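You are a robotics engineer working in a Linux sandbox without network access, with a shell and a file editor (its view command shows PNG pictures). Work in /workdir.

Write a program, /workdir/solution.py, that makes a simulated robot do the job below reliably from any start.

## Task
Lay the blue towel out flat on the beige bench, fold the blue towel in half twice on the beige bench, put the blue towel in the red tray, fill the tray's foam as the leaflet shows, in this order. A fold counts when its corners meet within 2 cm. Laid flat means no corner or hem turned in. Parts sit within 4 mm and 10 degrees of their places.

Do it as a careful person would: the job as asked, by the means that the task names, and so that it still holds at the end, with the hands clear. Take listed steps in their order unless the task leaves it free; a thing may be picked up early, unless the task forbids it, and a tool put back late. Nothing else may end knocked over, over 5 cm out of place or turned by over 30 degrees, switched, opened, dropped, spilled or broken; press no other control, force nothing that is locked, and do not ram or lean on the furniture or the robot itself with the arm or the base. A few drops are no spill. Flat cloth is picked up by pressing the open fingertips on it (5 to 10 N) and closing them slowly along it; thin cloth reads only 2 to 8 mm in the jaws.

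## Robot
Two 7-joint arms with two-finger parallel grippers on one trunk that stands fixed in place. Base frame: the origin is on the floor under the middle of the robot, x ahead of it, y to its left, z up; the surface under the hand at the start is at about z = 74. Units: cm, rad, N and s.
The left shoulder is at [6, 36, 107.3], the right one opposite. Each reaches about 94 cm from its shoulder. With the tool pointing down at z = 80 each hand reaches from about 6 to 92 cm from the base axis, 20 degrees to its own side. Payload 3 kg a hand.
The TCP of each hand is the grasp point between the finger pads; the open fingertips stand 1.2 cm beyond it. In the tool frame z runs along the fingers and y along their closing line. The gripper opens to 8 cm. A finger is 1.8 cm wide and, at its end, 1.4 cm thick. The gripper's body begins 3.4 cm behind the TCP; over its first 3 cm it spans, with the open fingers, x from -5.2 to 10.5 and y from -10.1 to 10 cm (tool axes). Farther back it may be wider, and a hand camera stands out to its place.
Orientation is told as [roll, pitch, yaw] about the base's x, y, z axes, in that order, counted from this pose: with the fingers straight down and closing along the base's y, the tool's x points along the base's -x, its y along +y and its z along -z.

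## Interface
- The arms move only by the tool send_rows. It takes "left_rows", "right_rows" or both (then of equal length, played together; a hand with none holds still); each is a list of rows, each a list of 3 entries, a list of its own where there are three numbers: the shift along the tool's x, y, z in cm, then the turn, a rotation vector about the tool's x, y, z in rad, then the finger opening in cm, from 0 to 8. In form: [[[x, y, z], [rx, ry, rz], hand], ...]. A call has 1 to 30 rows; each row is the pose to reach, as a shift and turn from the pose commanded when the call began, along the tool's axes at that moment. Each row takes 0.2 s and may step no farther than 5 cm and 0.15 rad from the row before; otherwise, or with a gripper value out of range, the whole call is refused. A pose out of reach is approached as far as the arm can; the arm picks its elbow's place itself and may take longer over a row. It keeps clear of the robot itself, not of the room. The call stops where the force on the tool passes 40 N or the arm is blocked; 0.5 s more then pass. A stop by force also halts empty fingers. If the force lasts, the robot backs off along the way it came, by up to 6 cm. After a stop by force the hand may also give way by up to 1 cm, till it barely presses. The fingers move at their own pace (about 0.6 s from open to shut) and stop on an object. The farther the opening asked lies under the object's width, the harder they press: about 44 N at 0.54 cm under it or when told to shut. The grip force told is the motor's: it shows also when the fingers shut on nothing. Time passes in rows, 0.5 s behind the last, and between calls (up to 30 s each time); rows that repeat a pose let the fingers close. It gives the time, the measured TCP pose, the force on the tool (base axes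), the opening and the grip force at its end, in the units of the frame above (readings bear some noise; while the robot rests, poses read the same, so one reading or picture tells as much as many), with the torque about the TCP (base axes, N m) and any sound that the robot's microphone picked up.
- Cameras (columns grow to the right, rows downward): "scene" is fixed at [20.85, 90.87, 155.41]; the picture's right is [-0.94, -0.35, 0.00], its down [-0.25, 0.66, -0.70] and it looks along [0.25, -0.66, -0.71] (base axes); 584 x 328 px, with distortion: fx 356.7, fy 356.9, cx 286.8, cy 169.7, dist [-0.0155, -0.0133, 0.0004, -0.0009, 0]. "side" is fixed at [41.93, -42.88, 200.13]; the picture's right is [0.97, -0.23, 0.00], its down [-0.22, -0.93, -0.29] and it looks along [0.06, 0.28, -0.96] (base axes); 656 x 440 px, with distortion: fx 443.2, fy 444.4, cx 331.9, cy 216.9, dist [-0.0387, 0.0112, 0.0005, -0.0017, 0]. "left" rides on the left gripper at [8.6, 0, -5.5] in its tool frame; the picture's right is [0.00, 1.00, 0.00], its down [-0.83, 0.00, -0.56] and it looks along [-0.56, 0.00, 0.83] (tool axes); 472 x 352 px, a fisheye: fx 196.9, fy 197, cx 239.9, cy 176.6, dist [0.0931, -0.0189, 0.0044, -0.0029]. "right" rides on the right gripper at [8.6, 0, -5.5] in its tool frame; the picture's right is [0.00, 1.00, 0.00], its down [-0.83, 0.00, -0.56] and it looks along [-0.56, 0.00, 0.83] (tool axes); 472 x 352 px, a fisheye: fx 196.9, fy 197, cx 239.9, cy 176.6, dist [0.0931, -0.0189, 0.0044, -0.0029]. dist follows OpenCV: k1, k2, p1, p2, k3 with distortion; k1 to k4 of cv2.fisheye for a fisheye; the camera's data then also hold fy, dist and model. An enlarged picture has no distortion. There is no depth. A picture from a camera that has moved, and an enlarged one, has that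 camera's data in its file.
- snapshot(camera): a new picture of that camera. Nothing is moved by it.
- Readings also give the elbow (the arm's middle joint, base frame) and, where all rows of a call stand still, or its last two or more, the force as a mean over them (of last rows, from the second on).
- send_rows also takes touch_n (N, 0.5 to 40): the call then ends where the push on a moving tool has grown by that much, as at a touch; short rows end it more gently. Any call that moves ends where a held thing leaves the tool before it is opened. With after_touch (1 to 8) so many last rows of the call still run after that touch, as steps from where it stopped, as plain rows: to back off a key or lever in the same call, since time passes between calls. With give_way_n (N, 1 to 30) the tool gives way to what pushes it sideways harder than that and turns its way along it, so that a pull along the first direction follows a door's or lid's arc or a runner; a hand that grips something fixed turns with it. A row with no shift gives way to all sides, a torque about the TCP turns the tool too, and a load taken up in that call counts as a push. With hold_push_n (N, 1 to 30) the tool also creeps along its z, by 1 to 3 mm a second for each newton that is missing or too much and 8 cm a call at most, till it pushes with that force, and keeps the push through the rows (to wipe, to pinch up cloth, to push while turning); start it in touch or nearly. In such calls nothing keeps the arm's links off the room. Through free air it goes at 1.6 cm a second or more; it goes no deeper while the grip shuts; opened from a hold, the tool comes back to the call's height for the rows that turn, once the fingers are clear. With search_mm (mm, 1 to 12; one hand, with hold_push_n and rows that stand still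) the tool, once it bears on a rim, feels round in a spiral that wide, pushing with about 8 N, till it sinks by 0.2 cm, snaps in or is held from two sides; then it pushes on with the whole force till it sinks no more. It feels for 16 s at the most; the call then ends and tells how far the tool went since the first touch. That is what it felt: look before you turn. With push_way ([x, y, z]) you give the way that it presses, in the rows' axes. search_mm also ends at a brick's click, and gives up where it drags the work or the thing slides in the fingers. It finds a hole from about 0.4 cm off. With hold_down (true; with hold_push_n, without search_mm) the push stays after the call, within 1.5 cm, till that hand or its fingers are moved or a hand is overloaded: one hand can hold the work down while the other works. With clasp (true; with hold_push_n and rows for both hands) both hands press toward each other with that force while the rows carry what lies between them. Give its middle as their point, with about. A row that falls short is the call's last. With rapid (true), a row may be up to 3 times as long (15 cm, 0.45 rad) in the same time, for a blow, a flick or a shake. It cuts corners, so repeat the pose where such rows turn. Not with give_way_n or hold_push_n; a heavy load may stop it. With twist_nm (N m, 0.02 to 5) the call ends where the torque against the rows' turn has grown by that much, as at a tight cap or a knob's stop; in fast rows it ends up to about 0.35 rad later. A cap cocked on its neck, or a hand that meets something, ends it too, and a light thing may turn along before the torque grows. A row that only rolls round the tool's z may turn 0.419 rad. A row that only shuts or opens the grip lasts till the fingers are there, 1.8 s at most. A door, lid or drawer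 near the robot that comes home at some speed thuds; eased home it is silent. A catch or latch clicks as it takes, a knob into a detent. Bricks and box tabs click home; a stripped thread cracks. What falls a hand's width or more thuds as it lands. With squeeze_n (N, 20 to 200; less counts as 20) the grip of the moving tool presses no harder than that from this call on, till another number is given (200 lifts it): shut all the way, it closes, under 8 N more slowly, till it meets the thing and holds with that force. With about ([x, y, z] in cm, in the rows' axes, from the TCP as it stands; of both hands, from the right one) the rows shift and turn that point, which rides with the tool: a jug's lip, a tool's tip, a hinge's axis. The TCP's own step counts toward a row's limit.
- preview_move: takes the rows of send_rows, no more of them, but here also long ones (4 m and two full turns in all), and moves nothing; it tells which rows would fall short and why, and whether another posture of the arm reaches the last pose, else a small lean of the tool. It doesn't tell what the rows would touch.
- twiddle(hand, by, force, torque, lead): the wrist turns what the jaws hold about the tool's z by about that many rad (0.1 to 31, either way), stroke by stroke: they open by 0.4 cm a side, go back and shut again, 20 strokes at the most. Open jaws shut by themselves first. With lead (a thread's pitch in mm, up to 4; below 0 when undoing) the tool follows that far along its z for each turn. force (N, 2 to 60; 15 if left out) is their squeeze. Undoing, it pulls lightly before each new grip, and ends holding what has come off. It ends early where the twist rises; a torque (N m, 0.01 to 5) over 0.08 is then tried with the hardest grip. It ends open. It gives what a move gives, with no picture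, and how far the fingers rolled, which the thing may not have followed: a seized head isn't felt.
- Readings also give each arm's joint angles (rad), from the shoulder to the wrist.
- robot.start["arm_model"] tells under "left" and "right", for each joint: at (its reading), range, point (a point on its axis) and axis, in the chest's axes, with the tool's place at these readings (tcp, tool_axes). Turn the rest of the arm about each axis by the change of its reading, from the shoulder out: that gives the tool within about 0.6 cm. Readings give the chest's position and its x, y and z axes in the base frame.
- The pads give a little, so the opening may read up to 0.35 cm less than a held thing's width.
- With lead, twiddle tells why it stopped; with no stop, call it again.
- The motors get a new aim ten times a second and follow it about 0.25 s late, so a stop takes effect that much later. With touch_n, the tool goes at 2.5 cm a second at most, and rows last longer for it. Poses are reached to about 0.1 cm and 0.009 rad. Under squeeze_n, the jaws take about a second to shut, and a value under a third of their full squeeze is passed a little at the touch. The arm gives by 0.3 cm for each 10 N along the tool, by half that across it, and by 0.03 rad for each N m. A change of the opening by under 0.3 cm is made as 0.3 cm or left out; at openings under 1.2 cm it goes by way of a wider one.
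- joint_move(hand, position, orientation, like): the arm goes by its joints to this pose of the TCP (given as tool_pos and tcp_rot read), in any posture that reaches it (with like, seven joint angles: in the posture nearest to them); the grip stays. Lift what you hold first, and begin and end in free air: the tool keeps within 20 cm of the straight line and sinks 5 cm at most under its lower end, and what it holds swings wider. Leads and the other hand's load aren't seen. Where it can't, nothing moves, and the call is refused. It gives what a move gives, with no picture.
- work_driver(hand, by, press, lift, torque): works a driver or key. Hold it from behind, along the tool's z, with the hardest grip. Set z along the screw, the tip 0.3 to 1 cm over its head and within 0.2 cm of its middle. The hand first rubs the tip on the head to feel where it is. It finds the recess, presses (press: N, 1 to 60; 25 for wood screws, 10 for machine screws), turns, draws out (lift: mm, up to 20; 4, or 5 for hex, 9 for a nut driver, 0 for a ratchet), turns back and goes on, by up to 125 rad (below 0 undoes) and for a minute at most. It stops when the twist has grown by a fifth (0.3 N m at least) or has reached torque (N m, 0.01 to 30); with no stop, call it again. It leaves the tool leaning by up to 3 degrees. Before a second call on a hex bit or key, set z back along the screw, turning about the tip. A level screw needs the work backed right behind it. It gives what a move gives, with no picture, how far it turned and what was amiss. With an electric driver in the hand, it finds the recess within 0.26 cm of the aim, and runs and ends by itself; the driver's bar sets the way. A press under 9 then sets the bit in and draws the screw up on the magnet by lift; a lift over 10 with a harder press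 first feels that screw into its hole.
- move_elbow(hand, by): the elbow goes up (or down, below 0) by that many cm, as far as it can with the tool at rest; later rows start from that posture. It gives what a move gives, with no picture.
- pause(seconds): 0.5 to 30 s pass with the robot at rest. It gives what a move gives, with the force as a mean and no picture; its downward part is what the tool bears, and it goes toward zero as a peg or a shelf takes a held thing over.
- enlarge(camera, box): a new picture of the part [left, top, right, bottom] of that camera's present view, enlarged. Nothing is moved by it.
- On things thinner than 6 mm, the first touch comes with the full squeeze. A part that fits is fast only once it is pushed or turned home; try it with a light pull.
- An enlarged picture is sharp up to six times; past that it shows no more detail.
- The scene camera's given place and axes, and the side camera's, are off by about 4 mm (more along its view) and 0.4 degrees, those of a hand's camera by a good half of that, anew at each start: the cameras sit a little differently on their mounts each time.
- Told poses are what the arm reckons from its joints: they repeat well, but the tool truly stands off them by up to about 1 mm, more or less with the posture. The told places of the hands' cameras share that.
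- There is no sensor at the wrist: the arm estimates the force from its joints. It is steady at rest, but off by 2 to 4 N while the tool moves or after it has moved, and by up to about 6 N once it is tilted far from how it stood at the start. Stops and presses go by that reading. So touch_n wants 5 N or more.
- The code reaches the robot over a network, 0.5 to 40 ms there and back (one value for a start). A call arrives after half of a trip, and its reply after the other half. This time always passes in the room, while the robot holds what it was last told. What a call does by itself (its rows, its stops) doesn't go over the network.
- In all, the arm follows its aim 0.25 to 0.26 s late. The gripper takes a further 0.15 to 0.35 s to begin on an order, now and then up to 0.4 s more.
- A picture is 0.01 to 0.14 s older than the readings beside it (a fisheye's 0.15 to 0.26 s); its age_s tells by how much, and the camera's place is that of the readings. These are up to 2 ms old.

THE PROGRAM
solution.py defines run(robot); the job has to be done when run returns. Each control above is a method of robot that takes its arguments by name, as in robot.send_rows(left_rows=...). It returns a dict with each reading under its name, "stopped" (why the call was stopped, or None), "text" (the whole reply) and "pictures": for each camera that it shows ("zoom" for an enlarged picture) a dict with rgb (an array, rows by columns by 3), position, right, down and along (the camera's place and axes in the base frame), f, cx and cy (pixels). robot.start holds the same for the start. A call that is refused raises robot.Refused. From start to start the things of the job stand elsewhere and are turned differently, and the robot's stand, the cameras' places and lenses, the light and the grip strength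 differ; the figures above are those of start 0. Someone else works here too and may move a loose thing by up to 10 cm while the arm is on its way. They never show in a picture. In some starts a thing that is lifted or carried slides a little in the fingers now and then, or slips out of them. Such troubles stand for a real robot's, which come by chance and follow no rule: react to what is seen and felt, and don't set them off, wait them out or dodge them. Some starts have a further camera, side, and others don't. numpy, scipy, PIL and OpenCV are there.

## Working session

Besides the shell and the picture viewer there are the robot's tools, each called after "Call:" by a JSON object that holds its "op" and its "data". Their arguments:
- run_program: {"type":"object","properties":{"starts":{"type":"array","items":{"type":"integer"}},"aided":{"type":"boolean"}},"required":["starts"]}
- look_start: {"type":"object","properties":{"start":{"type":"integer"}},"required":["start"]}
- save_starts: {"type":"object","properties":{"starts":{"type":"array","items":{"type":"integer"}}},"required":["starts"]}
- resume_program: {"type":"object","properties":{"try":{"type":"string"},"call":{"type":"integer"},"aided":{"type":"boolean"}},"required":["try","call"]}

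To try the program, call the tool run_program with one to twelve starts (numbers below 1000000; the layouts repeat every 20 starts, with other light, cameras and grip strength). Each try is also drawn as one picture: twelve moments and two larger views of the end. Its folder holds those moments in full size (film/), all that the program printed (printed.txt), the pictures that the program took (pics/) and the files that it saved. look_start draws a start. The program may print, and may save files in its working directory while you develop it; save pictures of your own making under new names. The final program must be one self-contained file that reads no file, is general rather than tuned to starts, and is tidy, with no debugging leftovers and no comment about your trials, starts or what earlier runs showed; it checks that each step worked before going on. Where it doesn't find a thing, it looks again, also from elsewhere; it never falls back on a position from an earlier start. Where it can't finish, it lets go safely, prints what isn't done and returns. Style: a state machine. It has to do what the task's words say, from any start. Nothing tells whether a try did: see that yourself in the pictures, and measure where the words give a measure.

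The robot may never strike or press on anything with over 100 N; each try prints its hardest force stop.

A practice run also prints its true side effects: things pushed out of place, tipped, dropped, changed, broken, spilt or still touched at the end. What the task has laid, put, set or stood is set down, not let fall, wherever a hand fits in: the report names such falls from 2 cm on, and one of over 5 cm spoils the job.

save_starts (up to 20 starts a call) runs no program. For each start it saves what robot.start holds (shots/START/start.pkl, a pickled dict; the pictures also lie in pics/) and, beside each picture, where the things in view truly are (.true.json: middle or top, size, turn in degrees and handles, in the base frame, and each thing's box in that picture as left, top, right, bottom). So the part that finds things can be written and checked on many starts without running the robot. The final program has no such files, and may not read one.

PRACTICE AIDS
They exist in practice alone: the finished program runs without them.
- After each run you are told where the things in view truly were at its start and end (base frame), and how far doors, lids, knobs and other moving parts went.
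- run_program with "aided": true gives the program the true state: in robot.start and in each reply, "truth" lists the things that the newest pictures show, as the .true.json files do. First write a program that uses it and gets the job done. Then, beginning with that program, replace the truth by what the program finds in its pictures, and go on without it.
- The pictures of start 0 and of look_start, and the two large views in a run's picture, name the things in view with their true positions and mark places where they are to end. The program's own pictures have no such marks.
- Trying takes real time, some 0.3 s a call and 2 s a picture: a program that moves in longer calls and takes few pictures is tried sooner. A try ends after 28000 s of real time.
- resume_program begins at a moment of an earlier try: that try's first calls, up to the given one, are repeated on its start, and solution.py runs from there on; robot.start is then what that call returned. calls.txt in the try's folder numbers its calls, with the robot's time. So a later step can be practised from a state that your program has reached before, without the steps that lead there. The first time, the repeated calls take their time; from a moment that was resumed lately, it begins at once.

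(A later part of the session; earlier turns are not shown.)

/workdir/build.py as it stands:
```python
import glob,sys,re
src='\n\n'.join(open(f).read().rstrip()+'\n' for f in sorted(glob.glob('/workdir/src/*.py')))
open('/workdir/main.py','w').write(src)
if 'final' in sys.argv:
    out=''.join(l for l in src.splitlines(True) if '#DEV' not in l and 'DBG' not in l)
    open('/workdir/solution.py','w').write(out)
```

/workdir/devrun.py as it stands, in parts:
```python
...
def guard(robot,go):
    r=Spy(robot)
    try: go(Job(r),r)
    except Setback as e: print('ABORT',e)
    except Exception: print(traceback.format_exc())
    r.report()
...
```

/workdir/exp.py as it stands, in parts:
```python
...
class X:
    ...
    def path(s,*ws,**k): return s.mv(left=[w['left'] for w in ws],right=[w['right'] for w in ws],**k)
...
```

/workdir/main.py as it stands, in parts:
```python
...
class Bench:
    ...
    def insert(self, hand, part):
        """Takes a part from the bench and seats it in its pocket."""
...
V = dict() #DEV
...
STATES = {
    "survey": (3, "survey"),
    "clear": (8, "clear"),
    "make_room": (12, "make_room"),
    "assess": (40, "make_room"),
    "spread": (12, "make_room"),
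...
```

```bash
cd /workdir; sed -n 260,500p src/4_towel.py; cat dev.py; cat st.sh lg.sh
```

```text
        self.pinch(grasps)
        yaws = {h: np.clip(g[3] - turns[h], *sorted((0, ABREAST[h]))) for h, g in grasps.items()}

        def held(x, z, span, back=0.0):
            return {h: filled(way(yaw=yaws[h]), p) for h, p in pair(vec(self.bench.edge + x, self.lane), z, span, back=back).items()}

        self.sweep({h: way(z=86) for h in HANDS}, held(22, 109, 19))
        span = self.tauten(lambda s: held(22, 109, s), (20, 22.5, 24.5, 26, 27, 28, 29, 30))
        self.sweep(held(36, 107, span, 0.45), hold=3)
        self.sweep(held(35, 103, span, 0.45), held(28, 99, span, 0.2), held(8, 81, span), step=2.5)
        self.sweep(held(OVER, 78.5, span) if span > 25 and self.trails_far() else held(6, 78, span), step=2.5, hold=1)
        self.rig.fingers(left=[2, 4, 5, 5], right=[2, 4, 5, 5])
        self.centre = vec(self.bench.edge + 14, self.lane)

    def trails_far(self):
        """Whether enough of the held towel lies on the bench to keep it there when its hem hangs over the edge."""
        blue = False
        for hand in HANDS:
            view = TopView(self.rig.robot.snapshot(camera=hand)["pictures"][hand], (self.bench.edge + 31, self.lane), (9, 20), res=0.4)
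            blue = blue | is_towel(*view.tint(self.bench.paper[hand])) & view.seen
            print('  far', hand, int((is_towel(*view.tint(self.bench.paper[hand])) & view.seen).sum() * 0.16), end='') #DEV
        print() #DEV
        return blue.sum() * view.res ** 2 > 120

    def draw_out(self, rim):
        """Draws the towel away from the robot under two fingertips on its far hem, which pulls it straight."""
        box, obstacles, grasps, goals = Rectangle(rim), self.bench.obstacles(), {}, {}
        for hand in HANDS:
            for aside in SIGN[hand] * np.arange(min(box.size[1] / 2 - 2, 14.5), 3, -1):
                goal = in_reach(hand, way((self.bench.edge + TOWEL_SIDE + 1.2, self.lane + aside), PRESS_Z, 0, (0, 0), 0.5))
                goal[2] += 0.1 + 0.7 * norm(goal[4:6])
                point = box.centre + box.v * aside
                grasps[hand], goals[hand] = filled(way(point + box.u * (chord(rim, point, box.u)[1] - 1.6)), goal), goal
                if min(room(goal, obstacles), room(grasps[hand], obstacles)) > 1:
                    break
        self.rig.move(**self.approach(grasps))
        self.press(grasps)
        self.rig.rub(step=0.8, hold=1, **goals)
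        print(' drawn', [self.rig.force[h] for h in HANDS], aside) #DEV
        self.centre = vec(self.bench.edge + 19, self.lane)

    def shake_out(self, rim):
        """Hangs the towel by the sharpest corner that a hand can get at and trails it out on the bench."""
        rig, sharp, edge = self.rig, bends(rim, 10), self.bench.edge
        options = []
        for k, hand in product(tips(rim), HANDS):
            inward = unit(rim[(k + 10) % len(rim)] + rim[k - 10] - 2 * rim[k])
            point = rim[k] + 2.6 * inward
            options += [(0.3 * cost - sharp[k] + 0.04 * norm(point - self.hint), hand, grasp)
                        for cost, grasp in self.stances(hand, point, heading(inward), 3.6)]
        for _, hand, grasp in sorted(options, key=lambda option: option[0])[:12]:
            if rig.feasible(**self.approach({hand: grasp})):
                break
        else:
            raise Setback("no corner of the towel can be got at")
        print('  tip', hand, np.round(grasp[:6] - [edge, self.lane, 74, 0, 0, 0], 1)) #DEV
        if hand == "left":
            self.bench.withdraw("right")
        rig.move(**{hand: [*self.approach({hand: grasp})[hand][:-1], way(z=grasp[2] + 3)]})
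        rig.attempt(step=0.25, options={"touch_n": 6}, **{hand: grasp})
        grasp[2] = max(grasp[2], rig.pos[hand][2] - 0.3)
        self.pinch({hand: grasp})
        far, near = (vec(edge + x, self.lane + y) for x, y in ((min(30, 72 - edge), 15), (8, -15)))
        path = ((rig.aim[hand], 96), (far, 122), (far, 118), (0.9 * far + 0.1 * near, 110), (near, 78))
        rig.move(step=3, **{hand: [in_reach(hand, way(xy, z, ABREAST[hand], (0, 0), 0), 27) for xy, z in path]})
        rig.fingers(**{hand: [2, 4, 5, 5]})
        self.centre = (far + near) / 2

    def put_down(self):
        """Lays whatever the hands hold of the towel on the bench."""
        rig = self.rig
        hands = [h for h in HANDS if rig.aim[h][6] == 0]
        if any(rig.width[h] > 0.12 and rig.pos[h][2] > 81 for h in hands):
            middle = np.mean([rig.aim[h][:3] for h in hands], 0)
            ahead = min(8 + 0.6 * (middle[2] - 78), 24)
            shifts = (vec(self.bench.edge + x, self.lane, z) - middle for x, z in ((ahead, middle[2]), (8, 78.5)))
            poses = [{h: filled(way(rig.aim[h][:2] + shift[:2], rig.aim[h][2] + shift[2]), rig.aim[h]) for h in hands} for shift in shifts]
            rig.attempt(step=3, **{h: [in_reach(h, p[h], 27) for p in poses] for h in hands})
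            self.centre = vec(self.bench.edge + 16, self.lane)

    # ----- folding

    def strip_place(self):
        """The middle and heading for the doubled towel, so that one corner juts over the bench's edge and the hands have room at both ends."""
        bench = self.bench
        side, obstacles, options = bench.berth()[1] + 11.5, bench.obstacles(), []
        for y, turn in product(side + np.arange(10, 30), np.arange(-0.55, -0.2, 0.05)):
            u, v = towards(turn), perp(towards(turn))
            end = vec(bench.edge - JUT + turn, y) + v * TOWEL_SIDE / 4
            grips = {h: pinning(h, vec(*(end + u * 2.5 + SIGN[h] * v * 7.6), BENCH_Z), turn, TILTS[h], 2) for h in HANDS}
            margins = (*((norm(stretch_of(h, grips[h])) - 24) / 2 for h in HANDS), y + TOWEL_SIDE * u[1] - side - 1,
                       room(pair(end + u * 31, 77, 13.4, SPLAY, turn=turn)["left"], obstacles))
            options.append((min(*margins, 2) - abs(turn + 0.35) - 0.01 * y, end + u * TOWEL_SIDE / 2, turn, margins))
        print('  place', np.round(max(options, key=lambda option: option[0])[3], 1)) #DEV
        return max(options, key=lambda option: option[0])[1:3]

    def fold_once(self, rim):
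        """Lifts the flat towel by the ends of its midline, swings it round and lays it down doubled, moving to the left."""
        bench, box = self.bench, Rectangle(rim)
        bench.edge = find_edge(self.scene, bench.paper["right"], bench.edge + 1.5, 3, self.lane + np.arange(-18, 18))
        right, left = chord(rim, box.centre, box.v)
        middle, span, turn = box.centre + box.v * (left + right) / 2, left - right - 2.8, heading(box.u)
        goal, slant = self.strip_place()
        grasps = {h: filled(p, way(grip=4.4)) for h, p in pair(middle, PRESS_Z, span, turn=turn).items()}
        self.rig.move(**self.approach(grasps))
        self.pinch(grasps)
        self.sweep(pair(middle, 86, span - 1, turn=turn), pair(middle, 93, span - 1.2), step=2.5)
        span = self.tauten(lambda s: pair(middle, 93, s), span + vec(-0.8, -0.2, 0.4, 1.0))
        forward = perp(towards(slant))
        start = goal - forward * 11
        for turn in slant + np.pi / 2 * vec(1, -1) * (1 if goal[1] < -2 else -1):
            swing = [pair(middle + (start - middle) * k, 93, span - 0.3, turn=turn * k) for k in np.linspace(0, 1, 7)[1:]]
            laying = [pair(start + forward * run, z, span, turn=turn) for run, z in TRAIL]
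            if self.rig.feasible(**self.reachable(*swing[1::2], *laying[::2], pair(goal + forward * 9, 77, span, turn=turn))):
                break
            print('not', turn, self.rig.preview[:300]) #DEV
        self.sweep(*swing, turn=0.1, hold=3)
        self.sweep(*laying, step=2)
        self.lay_down(forward, 0.0)
        self.centre = goal

    def lay_down(self, forward, thickness, opening=4.0):
        """Lowers the held cloth and opens the leading fingers; the hands move and open by turns, as grippers lag."""
        rig = self.rig
        rig.rub(step=0.3, **{h: way(z=PRESS_Z + 0.55 + thickness + 0.7 * norm(rig.aim[h][4:6])) for h in HANDS})
        if V.get('pics') and thickness: rig.robot.enlarge(camera='right', box=[110, 100, 370, 270]); rig.robot.tw('down') #DEV
        paths = {h: [] for h in HANDS}
        for hand, gap in product(HANDS, np.linspace(1.3, opening, 4)):
            paths[hand] += [way(grip=gap), in_reach(hand, filled(way(rig.aim[hand][:2] + forward * gap / 2, grip=gap), rig.aim[hand]), 0)]
        rig.rub(hold=1, **paths)
        if V.get('pics') and thickness: rig.robot.enlarge(camera='right', box=[110, 100, 370, 270]); rig.robot.tw('open') #DEV

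    def scoop(self, rim, bites, tilts, thickness):
        """Takes every layer of the near end at both corners: one finger of each hand pins it and the other pushes it against that."""
        rig, box = self.rig, Rectangle(rim)
        turn, end = heading(box.u), box.centre - box.u * (box.size[0] / 2 - 3)
        sides = dict(zip(HANDS[::-1], chord(rim, end, box.v)))
        pins = {}
        for hand, aside in sides.items():
            hem = chord(rim, end + box.v * (aside - SIGN[hand] * 2.3), box.u)[0]
            pins[hand] = vec(*(end + box.u * (hem + bites[hand]) + box.v * (aside - SIGN[hand] * INSET[hand])), BENCH_Z + thickness)

        def pose(hand, gap, up=-0.25):
            return pinning(hand, pins[hand] + vec(0, 0, up), turn, tilts[hand] or 1.05 * thickness / (gap + 1.4), gap)

        gaps = {h: np.linspace(1.3 + bites[h], 1.3, 7) for h in HANDS}
        hover = {h: pose(h, gaps[h][0], 3) for h in HANDS}
        high = {h: filled(way(hover[h][:2] + box.u * 4 + SIGN[h] * box.v * 2, 88), hover[h]) for h in HANDS}
        for hand in HANDS[::-1]:
            for ahead in (0, 5, 10, 15) if tilts[hand] else ():
                with suppress(rig.robot.Refused):
                    rig.posture(hand, filled(way(high[hand][:2] + vec(1, SIGN[hand] / 3) * ahead, 88 + ahead / 2), high[hand]), ELBOW_AHEAD)
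                    break
        rig.move(**{h: [high[h], hover[h]] for h in HANDS})
        self.press({h: pose(h, gaps[h][0]) for h in HANDS})
        if V.get('pics'): rig.robot.enlarge(camera='right', box=[110, 100, 370, 270]); rig.robot.tw('pinned') #DEV
        rig.rub(options={"squeeze_n": 200}, **{h: [filled(way(grip=grip), pose(h, gap)) for wider, gap in zip(gaps[h], gaps[h][1:])
                                                   for grip in (wider, gap)] for h in HANDS})
        if V.get('pics'): rig.robot.enlarge(camera='right', box=[110, 100, 370, 270]); rig.robot.tw('narrow') #DEV
        rig.rub(**{h: [filled(way(grip=grip), pose(h, 0.4, up)) for grip, up in ((1.3, -0.1), (0, -0.1), (0, 0.1), (0, 0.2))] for h in HANDS})
        rig.fingers(left=0, right=0)
        if V.get('pics'): rig.robot.enlarge(camera='right', box=[110, 100, 370, 270]); rig.robot.tw('shut') #DEV
        self.lift(HANDS, box.u * 2.8)
        if V.get('pics'): rig.robot.enlarge(camera='right', box=[110, 100, 370, 270]); rig.robot.tw('lifted') #DEV
        return sides["left"] - sides["right"] - sum(INSET.values()) - 1.4

    def ledge(self):
        """The y at which both hands have most room to work on the doubled towel's end at the bench's edge."""
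        bench, options = self.bench, []
        obstacles, side = bench.obstacles(), bench.berth()[1] + 11.5
        for y in side + np.arange(12.5, 32):
            grips = {h: pinning(h, vec(bench.edge + 1.5, y + SIGN[h] * 7.6, BENCH_Z), 0, TILT, 4.3) for h in HANDS}
            margins = [margin for h in HANDS for margin in ((norm(stretch_of(h, grips[h])) - 24) / 2, room(grips[h], obstacles))]
            margins.append(room(pair(vec(bench.edge + 29, y), 77, 13.4, SPLAY)["left"], obstacles))
            options.append((min(*margins, 2) - 0.02 * abs(y), y, margins))
        print('  ledge', max(options)[1], np.round(max(options)[2], 1)) #DEV
        return max(options)[1]

    def near_corner(self, expected):
        """Where the right hand, on its way there, sees the doubled towel's near right corner."""
        view = self.rig.look("right", expected + LEFT * 2, 7, BENCH_Z + 0.15, 0.07)
        around = box_distance(view.xy - expected - (0, 2), (5, 5)) < 0
        rims = view.patches(is_towel(*view.tint(self.bench.paper["right"])) & around, 8)
        corner = corner_of(rims[0], -AHEAD, -LEFT) if rims else expected
        print('  corner', corner - expected) #DEV
        return corner if norm(corner - expected) < 3 else expected

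    def fold_twice(self, rim):
        """Takes the doubled towel's near end, draws the other one to the bench's edge and lays the first on it there."""
        rig, edge, y, bites = self.rig, self.bench.edge, self.ledge(), {"left": 2.3, "right": 3.0}
        print('  jut %.2f' % (self.bench.edge - rim[:, 0].min()), 'edge %.2f' % (self.bench.edge - self.rig.robot.edge)) #DEV
        span = self.scoop(rim, bites, TILTS, 0.26)
        aside = span / 2 + INSET["right"] + 0.7

        def held(*points, back=0.0):
            return ({h: pair(vec(edge + x, y), z + 3 - bites[h], span, SPLAY, back)[h] for h in HANDS} for x, z in points)

        def arc(corner, *points):
            return ({h: pair(corner + vec(x + bites[h], aside), z, span, SPLAY)[h] for h in HANDS} for x, z in points)

        self.sweep(*held((6, 88), (4, 99)), step=2.5)
        if V.get('pics'): rig.robot.snapshot(camera='scene'); rig.robot.tw('up') #DEV
        self.sweep(*held((-5, 104), (-5, 97), back=-0.3), step=2, hold=2)
        if V.get('pics'): rig.robot.snapshot(camera='scene'); rig.robot.tw('hung') #DEV
        corner = vec(edge - JUT, y - aside)
        self.sweep(*held((4, 96), (14, 89), (21, 78)), *arc(corner, (TOWEL_SIDE - 7.5, 77)), step=2)
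        if V.get('pics'): rig.robot.snapshot(camera='scene'); rig.robot.tw('drawn') #DEV
        self.sweep(*arc(corner, (20, 84.2), (14.2, 88.2), (10, 87.1), (6, 84)), step=1.5, hold=2)
        corner = self.near_corner(corner)
        if V.get('pics'): self.rig.robot.tw('arc'); print('   seen', corner - self.rig.robot.o[:2]) #DEV
        self.sweep(*arc(corner, (1.7, 79.2), (0.2, 77.4)), step=1.5)
        self.lay_down(-AHEAD, 0.45)
        self.centre = corner + TOWEL_SIDE / 4

    # ----- stowing

    def stow(self, rim):
        """Takes the folded towel by the corners of its jutting side and trails it into the tray's compartment."""
        box, tray = Rectangle(rim), self.bench.tray
        span = self.scoop(rim, dict.fromkeys(HANDS, 3.0), dict.fromkeys(HANDS, TILT), 0.5)
        goal, u = posed(COMPARTMENT, tray)[:2], towards(tray[3])

        def held(ahead, z, span):
            return pair(goal + u * ahead, z, span, SPLAY, turn=tray[3])

        self.sweep(*(pair(box.centre + box.u * ahead, z, span, SPLAY, turn=heading(box.u)) for ahead, z in ((1, 86), (5, 92), (5, 97))), step=2.5)
        self.sweep(held(5, 97, span - 0.5), step=3.5)
        span = self.tauten(lambda s: held(5, 97, s), span + vec(-0.5, 0.1, 0.7, 1.3))
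        self.sweep(held(8.5, 93, span), step=2, hold=3)
        if V.get('pics'): self.rig.robot.enlarge(camera='right', box=[110, 40, 370, 270]); self.rig.robot.tw('hung') #DEV
        self.sweep(*(held(ahead, z, span) for ahead, z in ((8.5, 91), (7.8, 88.8), (4.6, 85.2), (-3.2, 79.2), (-6.3, 77.8))), step=1.2)
        self.lay_down(-u, 0.9, 3.0)
        self.centre = goal
import re,sys,os,time,pickle
import numpy as np
np.set_printoptions(precision=2,suppress=True,legacy='1.25',linewidth=200)
class Spy:
    """logs every call"""
    def __init__(s,robot):
        s._r=robot; s.start=robot.start; s.Refused=robot.Refused; s.truth={}; s.n=0; s.t0=time.time(); s.t=0
        s.f=open('calls.log','w',buffering=1); s._see(robot.start)
        s.no=int(re.findall(r'start(\d+)',os.getcwd())[-1])
        s.T=pickle.load(open('/workdir/data/truth.pkl','rb'))[s.no%20]
        s.edge=s.T['beige bench_top']['top'][0]-23.75; s.ty=s.T['red tray']['centre'][1]+11.5; s.o=np.array([s.edge,s.ty,74])
        if 'left' not in s.start.get('pictures',{}) or 'right' not in s.start['pictures']:
            s.start=dict(s.start); s.start['pictures']={}
            for c in('left','right'): q=robot.snapshot(camera=c); s._see(q); s.start['pictures'].update(q['pictures'])
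            s.start.setdefault('arm_model',pickle.load(open('/workdir/shots/0/start.pkl','rb'))['arm_model'])
        sys.stdout=open('log.txt','w',buffering=1)
    def _see(s,r):
        for t in r.get('truth',[]): s.truth[t['name']+('_top' if 'top' in t else '')]=t
    def __getattr__(s,name):
        fn=getattr(s._r,name)
        def call(**kw):
            r=fn(**kw); s._see(r); s.n+=1
            o=' '.join(f'{k}={v}' for k,v in kw.items() if not k.endswith('rows'))
            hs=[h for h in('left','right') if h+'_rows' in kw or kw.get('hand')==h]
            l=f"{s.n} {name} {o}"
            if 'left_tool_pos' in r:
                s.t=r['time']; l+=f" t{r['time']}"
                for h in hs: l+=f" |{h[0]}{len(kw.get(h+'_rows',[]))} {r[h+'_tool_pos']} {np.round(r[h+'_tcp_rot'],2).tolist()} w{r[h+'_gripper_width']} F{r[h+'_ft_force']} q{np.round(r[h+'_joint angles'],1).tolist()}"
            known=('tool_pos','tcp_rot','ft_force','torque:','gripper_width','grip_force','joint angles','elbow:','joints allow','chest ','time:','mean force','stops so far','stops so')
            ex=[x for x in r['text'].split('\n') if x.strip() and not any(k in x for k in known)] if name not in('snapshot','enlarge') else []
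            if ex:
                l+=' !! '+' / '.join(ex)
                if name!='preview_move' and 'changed by as much' not in ex[0] and 'since the first touch' not in ex[0]: print(f'  !!{s.n}',re.sub(r' out of reach, approached as far as the arm can| \(the readings are from after the stop\)|; the commanded pose is now the measured one|the force on the tool passed its| \(1 is at the shoulder\)','',' / '.join(ex))[:150])
            s.f.write(l.replace(', ',',')+'\n')
            return r
        return call
    def tw(s,tag):
        t=s.truth.get('blue towel')
        if t: print(f"[{tag}] #{s.n} t{s.t:.0f}/{time.time()-s.t0:.0f}",' '.join('(%.1f %.1f %.1f)'%tuple(np.array(c)-s.o) for c in t.get('own_corners')),t.get('lies_open'),'top %.1f'%(t.get('top_z')-74),s.meet())
        else: print(f"[{tag}] #{s.n} t{s.t:.0f}/{time.time()-s.t0:.0f}")
    def meet(s):
        o=s.own(); d=sorted(np.linalg.norm(o[i]-o[k]) for i in range(4) for k in range(i))
        return 'MEET %.1f'%d[-1] if d[-1]<8 else 'meet %.1f'%d[1] if d[1]<8 else ''
    def report(s):
        T=s.truth
        if 'red tray' not in T: return
        from main import LEAFLET_ORDER,pocket_of,vec,wrap
        t=T['red tray']; tray=vec(*t['centre'][:2],74,np.radians(t['yaw']+90)); s.tw('end')
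        print('END tray',tray[:2]-s.T['red tray']['centre'][:2],'%.1f'%np.degrees(tray[3]),' '.join('%s %.2f/%.2f/%.0f'%(p.name[:3],np.linalg.norm(T[p.name]['centre'][:2]-pocket_of(p,tray)[:2]),T[p.name]['centre'][2]-s.T[p.name]['centre'][2]-.5,np.degrees(wrap(np.radians(T[p.name]['yaw'])-pocket_of(p,tray)[3],p.period)) if p.period else 0) for p in LEAFLET_ORDER if p.name in T))
    def own(s): return np.array(s.truth['blue towel']['own_corners'])[:,:2]
    def keep(s,name,obj): pickle.dump((obj,s.truth),open(name+'.pkl','wb'))

def load(f):
    import json,cv2
    c=json.load(open(f[:-3]+'json')); c={k:(np.array(v) if isinstance(v,list) else v) for k,v in c.items()}; c['rgb']=cv2.imread(f)[...,::-1].copy(); return c
#!/bin/bash
# condensed state trace
for d in $(ls -d runs/$1* | sort -t t -k3 -n); do echo "== ${d#runs/}"; grep -E '>>|Setback|Giving|Not done|job is|^\[look[12]|Trace|Error|^END' $d/log.txt | sed -E 's/^>> ([a-z_]*) @([0-9]*) t[0-9]*/\1/; s/^\[look([12])\].*(meet|MEET) ([0-9.]*)/<\3>/; s/^\[look[12]\].*/<->/; s/Setback in .[a-z_]*.:(.*)/{\1}/; s/make_room/mr/; s/^assess$//; s/^END.*//' | uniq | tr '\n' ' ' | tr -s ' ' | cut -c1-${2:-700}; echo; done
#!/bin/bash
for d in $(ls -d runs/$1* | sort -t t -k3 -n); do echo == ${d#runs/}; grep -v '^ *!![0-9]* stops so far[^/]*$' $d/log.txt | sed 's/ *!![0-9]* stops so far[^/]*$//; s/stops so far[^/]*\///' | grep -E "${2:-.}" | cut -c1-${3:-200}; done
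```

```bash
cd /workdir; python build.py; cat > solution.py <<'E'
import sys; sys.path.insert(0,'/workdir')
from devrun import *
def go(j,r):
    main.V['pics']=1
    main.STATES.update(fold_twice=(2,'make_room'),stow=(1,'make_room'),spread=(6,'make_room'),fold_once=(3,'make_room'),tidy=(0,'tidy'))
    j.dock=lambda: None
    j.run()
def run(robot): guard(robot,go)
E
```

```text
(no output)
```

Call:
{"op": "run_program", "data": {"starts": [202,204,205,207,217,219], "aided": true}}

```text
start 202: the program ran to its end; ended at 763 s after 384 calls; force stops 0; side effects: none; picture: runs/071_start202/film.png
truly, at the start (base frame, cm): blue towel middle [59.9, 1.6, 75.9], its own corners [[63.9, 3.6, 74.1], [69.9, -1.8, 76.3], [63.1, -9.8, 74.1], [48.5, 10.2, 74.1]], 33% lying open; beige bench top [64.8, 8.0, 74.0], turned -90.0 degrees; red tray top [68.0, -24.0, 74.4], turned -90.0 degrees; grease tin middle [46.7, 27.1, 75.8], turned 142.0 degrees; oil bottle middle [66.4, 23.7, 78.3], turned 120.0 degrees; threadlock bottle middle [51.2, 35.3, 77.5], turned 131.0 degrees; bit case middle [60.3, 52.2, 76.1], turned 139.0 degrees; earplug case middle [58.2, 38.8, 76.0], turned -3.0 degrees; air coupling middle [59.1, 27.8, 76.1], turned 54.0 degrees; red tray middle [61.5, -24.0, 75.5], turned -90.0 degrees; leaflet middle [81.4, 46.5, 88.3], turned -90.0 degrees
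truly, at the end (base frame, cm): blue towel middle [56.9, -2.2, 74.3], its own corners [[69.6, -15.6, 74.4], [38.1, -4.1, 74.3], [38.6, -3.9, 74.1], [70.9, -13.7, 74.1]], 51% lying open; beige bench top [64.8, 8.0, 74.0], turned -90.0 degrees; red tray top [68.0, -30.9, 74.4], turned -90.0 degrees; grease tin middle [63.9, 61.9, 75.8], turned 143.0 degrees; oil bottle middle [47.1, 48.0, 78.3], turned -104.0 degrees; threadlock bottle middle [51.2, 35.3, 77.5], turned 131.0 degrees; bit case middle [60.3, 52.2, 76.1], turned 139.0 degrees; earplug case middle [58.2, 38.8, 76.0], turned -3.0 degrees; air coupling middle [52.8, 59.8, 76.1], turned 69.0 degrees; leaflet middle [81.4, 46.5, 88.3], turned -90.0 degrees; red tray middle [61.5, -30.8, 75.5], turned -90.0 degrees

start 204: the program ran to its end; ended at 715 s after 378 calls; force stops 0; side effects: none; picture: runs/071_start204/film.png
truly, at the start (base frame, cm): blue towel middle [71.4, 5.6, 76.0], its own corners [[73.8, 6.3, 74.1], [79.7, -1.6, 75.3], [75.1, -6.2, 75.9], [62.4, 13.8, 77.1]], 29% lying open; beige bench top [69.8, 3.0, 74.0], turned -90.0 degrees; red tray top [73.0, -29.0, 74.4], turned -90.0 degrees; grease tin middle [65.1, 15.6, 75.8], turned -90.0 degrees; oil bottle middle [50.9, 31.8, 78.3], turned -137.0 degrees; threadlock bottle middle [57.0, 46.1, 77.5], turned 121.0 degrees; bit case middle [68.8, 24.3, 76.1], turned -10.0 degrees; earplug case middle [69.6, 30.0, 76.0], turned -17.0 degrees; air coupling middle [62.7, 37.2, 76.1], turned 115.0 degrees; leaflet middle [86.0, 40.6, 88.3], turned -89.0 degrees; red tray middle [66.5, -29.0, 75.5], turned -90.0 degrees
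truly, at the end (base frame, cm): blue towel middle [57.4, -3.8, 75.3], its own corners [[60.4, 4.3, 74.1], [49.9, -21.4, 74.1], [74.1, -9.3, 74.1], [59.0, 12.8, 74.1]], 55% lying open; beige bench top [69.8, 3.0, 74.0], turned -90.0 degrees; red tray top [73.1, -35.8, 74.4], turned -90.0 degrees; grease tin middle [64.1, 53.9, 75.8], turned -13.0 degrees; oil bottle middle [50.9, 31.8, 78.3], turned -137.0 degrees; threadlock bottle middle [57.0, 46.1, 77.5], turned 121.0 degrees; bit case middle [69.0, 45.2, 76.1], turned 180.0 degrees; earplug case middle [69.6, 30.0, 76.0], turned -17.0 degrees; air coupling middle [62.7, 37.2, 76.1], turned 115.0 degrees; leaflet middle [86.0, 40.6, 88.3], turned -89.0 degrees

start 205: the program ran to its end; ended at 495 s after 270 calls; force stops 10, the hardest at 40 N; side effects: none; picture: runs/071_start205/film.png
truly, at the start (base frame, cm): blue towel middle [55.8, -2.3, 76.1], its own corners [[59.2, -0.7, 74.1], [63.4, -9.7, 74.6], [55.9, -14.5, 74.1], [49.2, 9.0, 74.1]], 32% lying open; beige bench top [54.7, -2.0, 74.0], turned -90.0 degrees; red tray top [58.0, -34.0, 74.4], turned -90.0 degrees; grease tin middle [56.5, 39.7, 75.8], turned -161.0 degrees; oil bottle middle [50.9, 11.7, 78.3], turned 170.0 degrees; threadlock bottle middle [56.5, 15.8, 77.5], turned -7.0 degrees; bit case middle [41.1, 40.7, 76.1], turned 52.0 degrees; earplug case middle [44.5, 31.6, 76.0], turned -50.0 degrees; air coupling middle [34.5, 11.9, 76.1], turned -16.0 degrees; leaflet middle [70.4, 35.9, 88.3], turned -93.0 degrees; red tray middle [51.5, -34.0, 75.5], turned -90.0 degrees
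truly, at the end (base frame, cm): blue towel middle [47.3, -11.7, 74.6], its own corners [[56.9, -22.5, 74.1], [30.8, -18.7, 74.1], [38.9, 2.4, 75.2], [61.8, 4.0, 74.1]], 70% lying open; beige bench top [54.7, -2.0, 74.0], turned -90.0 degrees; red tray top [58.2, -41.0, 74.4], turned -91.0 degrees; grease tin middle [56.5, 39.7, 75.8], turned -161.0 degrees; oil bottle middle [51.1, 52.3, 78.3], turned -102.0 degrees; threadlock bottle middle [53.0, 23.1, 77.5], turned -2.0 degrees; bit case middle [41.1, 40.7, 76.1], turned 52.0 degrees; earplug case middle [44.5, 31.6, 76.0], turned -50.0 degrees; air coupling middle [40.1, 23.1, 76.1], turned 14.0 degrees; leaflet middle [70.4, 35.9, 88.3], turned -93.0 degrees

start 207: the program ran to its end; ended at 589 s after 312 calls; force stops 0; side effects: none; picture: runs/071_start207/film.png
truly, at the start (base frame, cm): blue towel middle [58.8, -5.0, 75.8], its own corners [[62.5, -4.6, 74.1], [67.1, -12.5, 75.4], [58.8, -17.3, 74.3], [51.8, 5.4, 74.1]], 32% lying open; beige bench top [59.7, -2.0, 74.0], turned -90.0 degrees; red tray top [63.0, -34.0, 74.4], turned -90.0 degrees; grease tin middle [49.9, 43.0, 75.8], turned 33.0 degrees; oil bottle middle [51.8, 16.9, 78.3], turned 7.0 degrees; threadlock bottle middle [54.1, 24.4, 77.5], turned 53.0 degrees; bit case middle [46.1, 10.9, 76.1], turned 75.0 degrees; earplug case middle [64.0, 15.6, 76.0], turned -155.0 degrees; air coupling middle [54.2, 9.3, 76.1], turned 110.0 degrees; leaflet middle [76.3, 35.8, 88.3], turned -90.0 degrees; red tray middle [56.5, -34.0, 75.5], turned -90.0 degrees
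truly, at the end (base frame, cm): blue towel middle [54.2, -10.2, 74.1], its own corners [[71.0, -27.1, 74.4], [38.0, -25.5, 75.5], [37.8, 6.9, 74.8], [69.6, 4.7, 74.1]], 100% lying open; beige bench top [59.7, -2.0, 74.0], turned -90.0 degrees; red tray top [63.2, -40.8, 74.4], turned -91.0 degrees; grease tin middle [49.9, 43.0, 75.8], turned 33.0 degrees; oil bottle middle [40.7, 23.1, 78.3], turned 4.0 degrees; threadlock bottle middle [54.1, 24.4, 77.5], turned 53.0 degrees; bit case middle [57.1, 34.1, 76.1], turned 0.0 degrees; earplug case middle [59.7, 44.1, 76.0], turned 179.0 degrees; air coupling middle [43.2, 36.2, 76.1], turned 47.0 degrees; leaflet middle [76.3, 35.8, 88.3], turned -90.0 degrees

start 217: the program ran to its end; ended at 571 s after 331 calls; force stops 28, the hardest at 42 N; side effects: none; picture: runs/071_start217/film.png
truly, at the start (base frame, cm): blue towel middle [55.0, 3.4, 76.0], its own corners [[57.7, 6.4, 74.1], [66.2, 2.1, 75.9], [62.4, -7.3, 74.1], [41.3, 8.3, 74.1]], 34% lying open; beige bench top [49.7, 8.0, 74.0], turned -90.0 degrees; red tray top [53.0, -24.0, 74.4], turned -90.0 degrees; grease tin middle [48.9, 43.4, 75.8], turned 54.0 degrees; oil bottle middle [34.1, 40.8, 78.3], turned 172.0 degrees; threadlock bottle middle [39.1, 27.9, 77.5], turned -106.0 degrees; bit case middle [36.5, 50.0, 76.1], turned 0.0 degrees; earplug case middle [34.4, 31.3, 76.0], turned 15.0 degrees; air coupling middle [33.4, 14.4, 76.1], turned -70.0 degrees; leaflet middle [64.3, 44.8, 88.3], turned -84.0 degrees; red tray middle [46.5, -24.0, 75.5], turned -90.0 degrees
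truly, at the end (base frame, cm): blue towel middle [43.9, -1.3, 74.2], its own corners [[26.6, -15.6, 74.1], [57.4, -17.6, 74.3], [61.2, 13.9, 74.1], [28.1, 15.5, 74.1]], 95% lying open; beige bench top [49.7, 8.0, 74.0], turned -90.0 degrees; red tray top [53.0, -30.6, 74.4], turned -90.0 degrees; grease tin middle [48.9, 43.4, 75.8], turned 54.0 degrees; oil bottle middle [34.1, 40.8, 78.3], turned 172.0 degrees; threadlock bottle middle [45.0, 33.2, 77.5], turned -89.0 degrees; bit case middle [36.5, 50.0, 76.1], turned 0.0 degrees; earplug case middle [34.4, 31.3, 76.0], turned 15.0 degrees; air coupling middle [46.2, 53.4, 76.1], turned -6.0 degrees; leaflet middle [64.3, 44.8, 88.3], turned -84.0 degrees

start 219: the program ran to its end; ended at 749 s after 383 calls; force stops 1, the hardest at 40 N; side effects: none; picture: runs/071_start219/film.png
truly, at the start (base frame, cm): blue towel middle [68.7, 7.5, 76.0], its own corners [[73.6, 9.3, 74.1], [78.0, 3.8, 76.2], [71.7, -4.6, 74.1], [58.0, 16.5, 74.2]], 30% lying open; beige bench top [64.7, 3.0, 74.0], turned -90.0 degrees; red tray top [68.0, -29.0, 74.4], turned -90.0 degrees; grease tin middle [66.3, 45.3, 75.8], turned -50.0 degrees; oil bottle middle [53.7, 51.0, 78.3], turned -173.0 degrees; threadlock bottle middle [58.4, 24.5, 77.5], turned 61.0 degrees; bit case middle [66.8, 30.2, 76.1], turned -81.0 degrees; earplug case middle [57.6, 39.5, 76.0], turned 71.0 degrees; air coupling middle [56.4, 19.5, 76.1], turned -114.0 degrees; red tray middle [61.5, -29.0, 75.5], turned -90.0 degrees; leaflet middle [80.8, 37.8, 88.3], turned -91.0 degrees
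truly, at the end (base frame, cm): blue towel middle [56.9, -1.6, 74.2], its own corners [[69.7, -14.3, 75.1], [38.5, -3.4, 74.1], [38.4, -3.0, 74.0], [70.0, -14.6, 74.3]], 52% lying open; beige bench top [64.7, 3.0, 74.0], turned -90.0 degrees; red tray top [68.3, -35.5, 74.4], turned -90.0 degrees; grease tin middle [66.3, 45.3, 75.8], turned -50.0 degrees; oil bottle middle [53.7, 51.0, 78.3], turned -173.0 degrees; threadlock bottle middle [54.1, 29.3, 77.5], turned 21.0 degrees; bit case middle [66.8, 30.2, 76.1], turned -81.0 degrees; earplug case middle [57.6, 39.5, 76.0], turned 71.0 degrees; air coupling middle [44.0, 28.2, 76.1], turned 155.0 degrees; leaflet middle [80.8, 37.8, 88.3], turned -91.0 degrees
```

```bash
cd /workdir; ./st.sh 071 900; ./lg.sh 071_start202 . 220 | tail -70
```

```text
== 071_start202
survey clear mr spread draw_out fold_once <0.7> fold_twice <2.5> { the second fold is not neat} mr shake_out spread spread draw_out fold_once <0.8> fold_twice <6.4> { the second fold is not neat} mr shake_out spread draw_out spread { a hand missed the towel} mr spread draw_out fold_once <2.3> Giving up on 'fold_twice'. Giving up on 'tidy'. Not done: fold it twice; put it in the tray; fill the foam; put the tray back 

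== 071_start204
survey clear mr spread draw_out fold_once <0.8> fold_twice <7.2> { the second fold is not neat} mr shake_out spread spread draw_out spread draw_out spread draw_out fold_once <1.2> fold_twice <6.4> { the second fold is not neat} mr shake_out spread Giving up on 'spread'. Giving up on 'tidy'. Not done: lay the towel flat; fold it twice; put it in the tray; fill the foam; put the tray back 

== 071_start205
survey clear mr spread draw_out spread { a move was cut short} mr spread draw_out fold_once <2.2> { the first fold is not neat} mr spread spread shake_out spread Giving up on 'spread'. Giving up on 'tidy'. Not done: lay the towel flat; fold it twice; put it in the tray; fill the foam; put the tray back 

== 071_start207
survey clear mr spread draw_out fold_once <0.6> fold_twice <3.6> { the second fold is not neat} mr shake_out spread spread draw_out spread draw_out spread spread draw_out Giving up on 'spread'. Giving up on 'tidy'. Not done: lay the towel flat; fold it twice; put it in the tray; fill the foam; put the tray back 

== 071_start217
survey clear mr spread draw_out fold_once <0.4> fold_twice <3.7> { the second fold is not neat} mr shake_out spread draw_out spread spread shake_out spread shake_out { a hand missed the towel} mr spread draw_out Giving up on 'spread'. Giving up on 'tidy'. Not done: lay the towel flat; fold it twice; put it in the tray; fill the foam; put the tray back 

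== 071_start219
survey clear mr spread draw_out fold_once <0.5> fold_twice <6.1> { the second fold is not neat} mr shake_out spread { a hand missed the towel} mr spread draw_out spread draw_out fold_once <0.7> fold_twice <4.2> { the second fold is not neat} mr shake_out spread spread draw_out fold_once <0.4> Giving up on 'fold_twice'. Giving up on 'tidy'. Not done: fold it twice; put it in the tray; fill the foam; put the tray back 

[narrow] #239 t482/1768 (29.5 -2.4 0.1) (28.5 -2.7 0.5) (-1.8 7.8 1.3) (-1.8 8.0 0.0) 0.5 top 1.5 meet 1.0
[shut] #242 t485/1789 (29.5 -2.4 0.1) (28.5 -2.7 0.5) (-1.2 7.7 1.9) (-0.8 7.5 0.4) 0.5 top 2.1 meet 1.0
 lifted [0.17, 0.21]
[lifted] #244 t487/1803 (29.5 -2.4 0.1) (28.5 -2.7 0.5) (1.5 6.8 4.6) (2.0 6.6 3.1) 0.46 top 4.8 meet 1.0
[up] #246 t489/1829 (17.7 4.6 0.1) (16.7 4.1 0.5) (3.0 6.6 25.1) (3.0 6.5 23.6) 0.27 top 25.3 meet 1.1
[hung] #248 t492/1855 (2.6 5.8 0.1) (1.2 5.2 1.1) (-5.9 6.6 23.2) (-6.3 6.6 21.8) 0.19 top 23.4 meet 1.4
[drawn] #250 t497/1902 (4.4 5.4 0.1) (6.7 5.3 0.1) (26.2 6.6 3.2) (26.2 6.5 1.7) 0.4 top 3.4 meet 2.3
  corner [ 2.27 -0.88]
[arc] #252 t502/1938 (4.4 5.4 0.1) (6.7 5.3 0.1) (6.5 6.6 10.2) (6.5 6.6 8.7) 0.23 top 10.4 MEET 2.4
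   seen [-0.32  5.34]
[down] #255 t505/1964 (4.4 5.4 0.0) (6.7 5.3 0.2) (2.9 5.8 3.1) (2.9 5.8 1.5) 0.22 top 3.2 MEET 3.8
[open] #257 t511/2002 (4.4 5.4 0.1) (6.7 5.3 0.1) (0.2 6.3 0.6) (1.5 5.8 0.6) 0.22 top 2.2 MEET 6.6
[look2] #260 t517/2017 (4.4 5.4 0.1) (6.7 5.3 0.1) (0.4 6.1 1.5) (1.6 5.7 0.8) 0.22 top 2.2 MEET 6.4
   neat False [14.51 17.44] area 252 fill 0.997 gap 0.9 groove 0.1 0.0 c [6.99 1.63] 0.03
Setback in 'fold_twice': the second fold is not neat
>> make_room @264 t521
>> assess @268 t527
[look0] #271 t532/2039 (4.4 5.4 0.1) (6.7 5.3 0.1) (0.4 6.1 1.5) (1.6 5.7 0.8) 0.22 top 2.2 MEET 6.4
   neat False [14.36 17.25] area 247 fill 0.997 gap 0.9 groove 0.1 0.0 c [6.97 1.65] 0.03
>> shake_out @271 t532
  tip right [13.5 -4.7  1.1  2.4 -0.  -0. ]
  press [(0.23, 6)] lifted [0.21]
>> assess @283 t558
[look0] #286 t563/2185 (29.2 22.7 0.1) (16.8 3.2 0.1) (8.2 3.1 0.2) (26.0 23.4 0.5) 0.38 top 3.6 
   neat False [13.63 31.  ] area 414 fill 0.980 gap 3.8 groove 2.1 0.1 c [16.53 -2.65] -0.82
>> spread @286 t563
  hem 2.9 [array([29.3,  1.8,  1.1, -2.5,  0. , -0. ]), array([  7.1, -15.6,   1.1,   1.9,  -0. ,  -0. ])]
  press [(0.52, 9), (0.31, 11)] lifted [0.29, 0.19]
  span 29.0 [0 1 1 2 2 3 6]
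  far left 0  far right 0
>> assess @307 t600
[look0] #310 t606/2390 (4.6 30.4 0.1) (19.9 0.8 0.2) (7.1 -3.1 0.2) (2.9 27.4 0.1) 0.41 top 4.4 
   neat False [16.07 27.68] area 456 fill 1.026 gap 5.9 groove 15.6 13.5 c [ 7.17 -1.18] 0.36
>> draw_out @310 t606
  press [(0.39, 11), (0.23, 7)] drawn [array([-1.6, -0.7,  4.6]), array([-2.2, -1.3,  5.2])] -11.84215404000124
>> assess @315 t621
[look0] #318 t626/2479 (27.0 30.3 0.1) (35.7 -0.6 0.2) (9.7 -1.9 0.1) (14.8 29.8 0.3) 0.65 top 2.7 
   neat False [22.88 31.8 ] area 725 fill 0.996 gap 1.9 groove 5.8 4.4 c [22.8   0.78] -0.08
>> spread @318 t626
  hem 3.6 [array([33.3, 15.6,  1.3, -1.4,  0.2,  0. ]), array([ 34.4, -11.7,   1.1,   1.9,  -0. ,  -0. ])]
  press [(0.4, 7), (0.46, 8)] lifted [0.27, 0.0]
Setback in 'spread': a hand missed the towel
>> make_room @328 t646
>> assess @332 t653
[look0] #335 t659/2556 (27.5 30.7 0.1) (37.0 0.5 0.2) (11.1 -2.5 0.1) (15.9 30.4 0.3) 0.66 top 2.8 
   neat False [22.94 32.26] area 733 fill 0.991 gap 3.1 groove 4.2 3.5 c [23.22  1.1 ] -0.03
>> spread @335 t659
  hem 3.8 [array([17.9, 16.2,  1.1, -1.8,  0. , -0. ]), array([ 13.3, -12.8,   1.1,   1.5,  -0. ,   0. ])]
  press [(0.29, 5), (0.29, 5)] lifted [0.25, 0.25]
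  span 30.0 [2 1 1 3 1 3 0 3]
  far left 349  far right 325
>> assess @356 t693
[look0] #359 t698/2704 (25.7 29.2 0.4) (25.9 -4.1 0.1) (-0.8 -4.5 -6.1) (-1.1 28.4 -6.2) 0.84 top 0.8 
   neat False [27.54 33.35] area 915 fill 0.997 gap 0.6 groove 0.0 0.0 c [12.22  0.14] 0.02
>> draw_out @359 t698
  press [(0.21, 3), (0.23, 2)] drawn [array([-0.9,  1.3,  4. ]), array([-1.1, -0.2,  2.1])] -14.5
>> assess @363 t709
[look0] #366 t714/2741 (35.0 28.8 0.4) (35.2 -4.3 0.2) (1.4 -4.9 0.1) (1.5 28.7 0.3) 1.0 top 0.8 
   neat True [33.92 33.51] area 1136 fill 1.000 gap 0.4 groove 0.0 0.0 c [17.8  -0.17] 0.01
>> fold_once @366 t714
  place [7.3 5.7 2.6 2.5]
  press [(0.31, 7), (0.33, 8)] lifted [0.23, 0.25]
  span 31.6 [ 1  1  4 10]
[look1] #384 t763/2952 (28.5 -3.1 0.4) (-2.9 8.4 0.3) (-2.4 8.6 0.1) (29.9 -1.2 0.1) 0.51 top 1.8 meet 2.3
   neat True [34.   16.59] area 565 fill 1.001 gap 1.0 groove 0.0 0.0 c [15.42 -2.04] -0.36
Giving up on 'fold_twice'.
Giving up on 'tidy'.
Not done: fold it twice; put it in the tray; fill the foam; put the tray back
[end] #384 t763/2952 (28.5 -3.1 0.4) (-2.9 8.4 0.3) (-2.4 8.6 0.1) (29.9 -1.2 0.1) 0.51 top 1.8 meet 2.3
END tray [ 0.  -6.8] 0.0 oil 86.30/-0.50/0 gre 87.07/-0.50/0 bit 82.71/-0.50/49 thr 66.57/-0.50/0 air 98.11/-0.50/0 ear 61.72/-0.50/-3
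```

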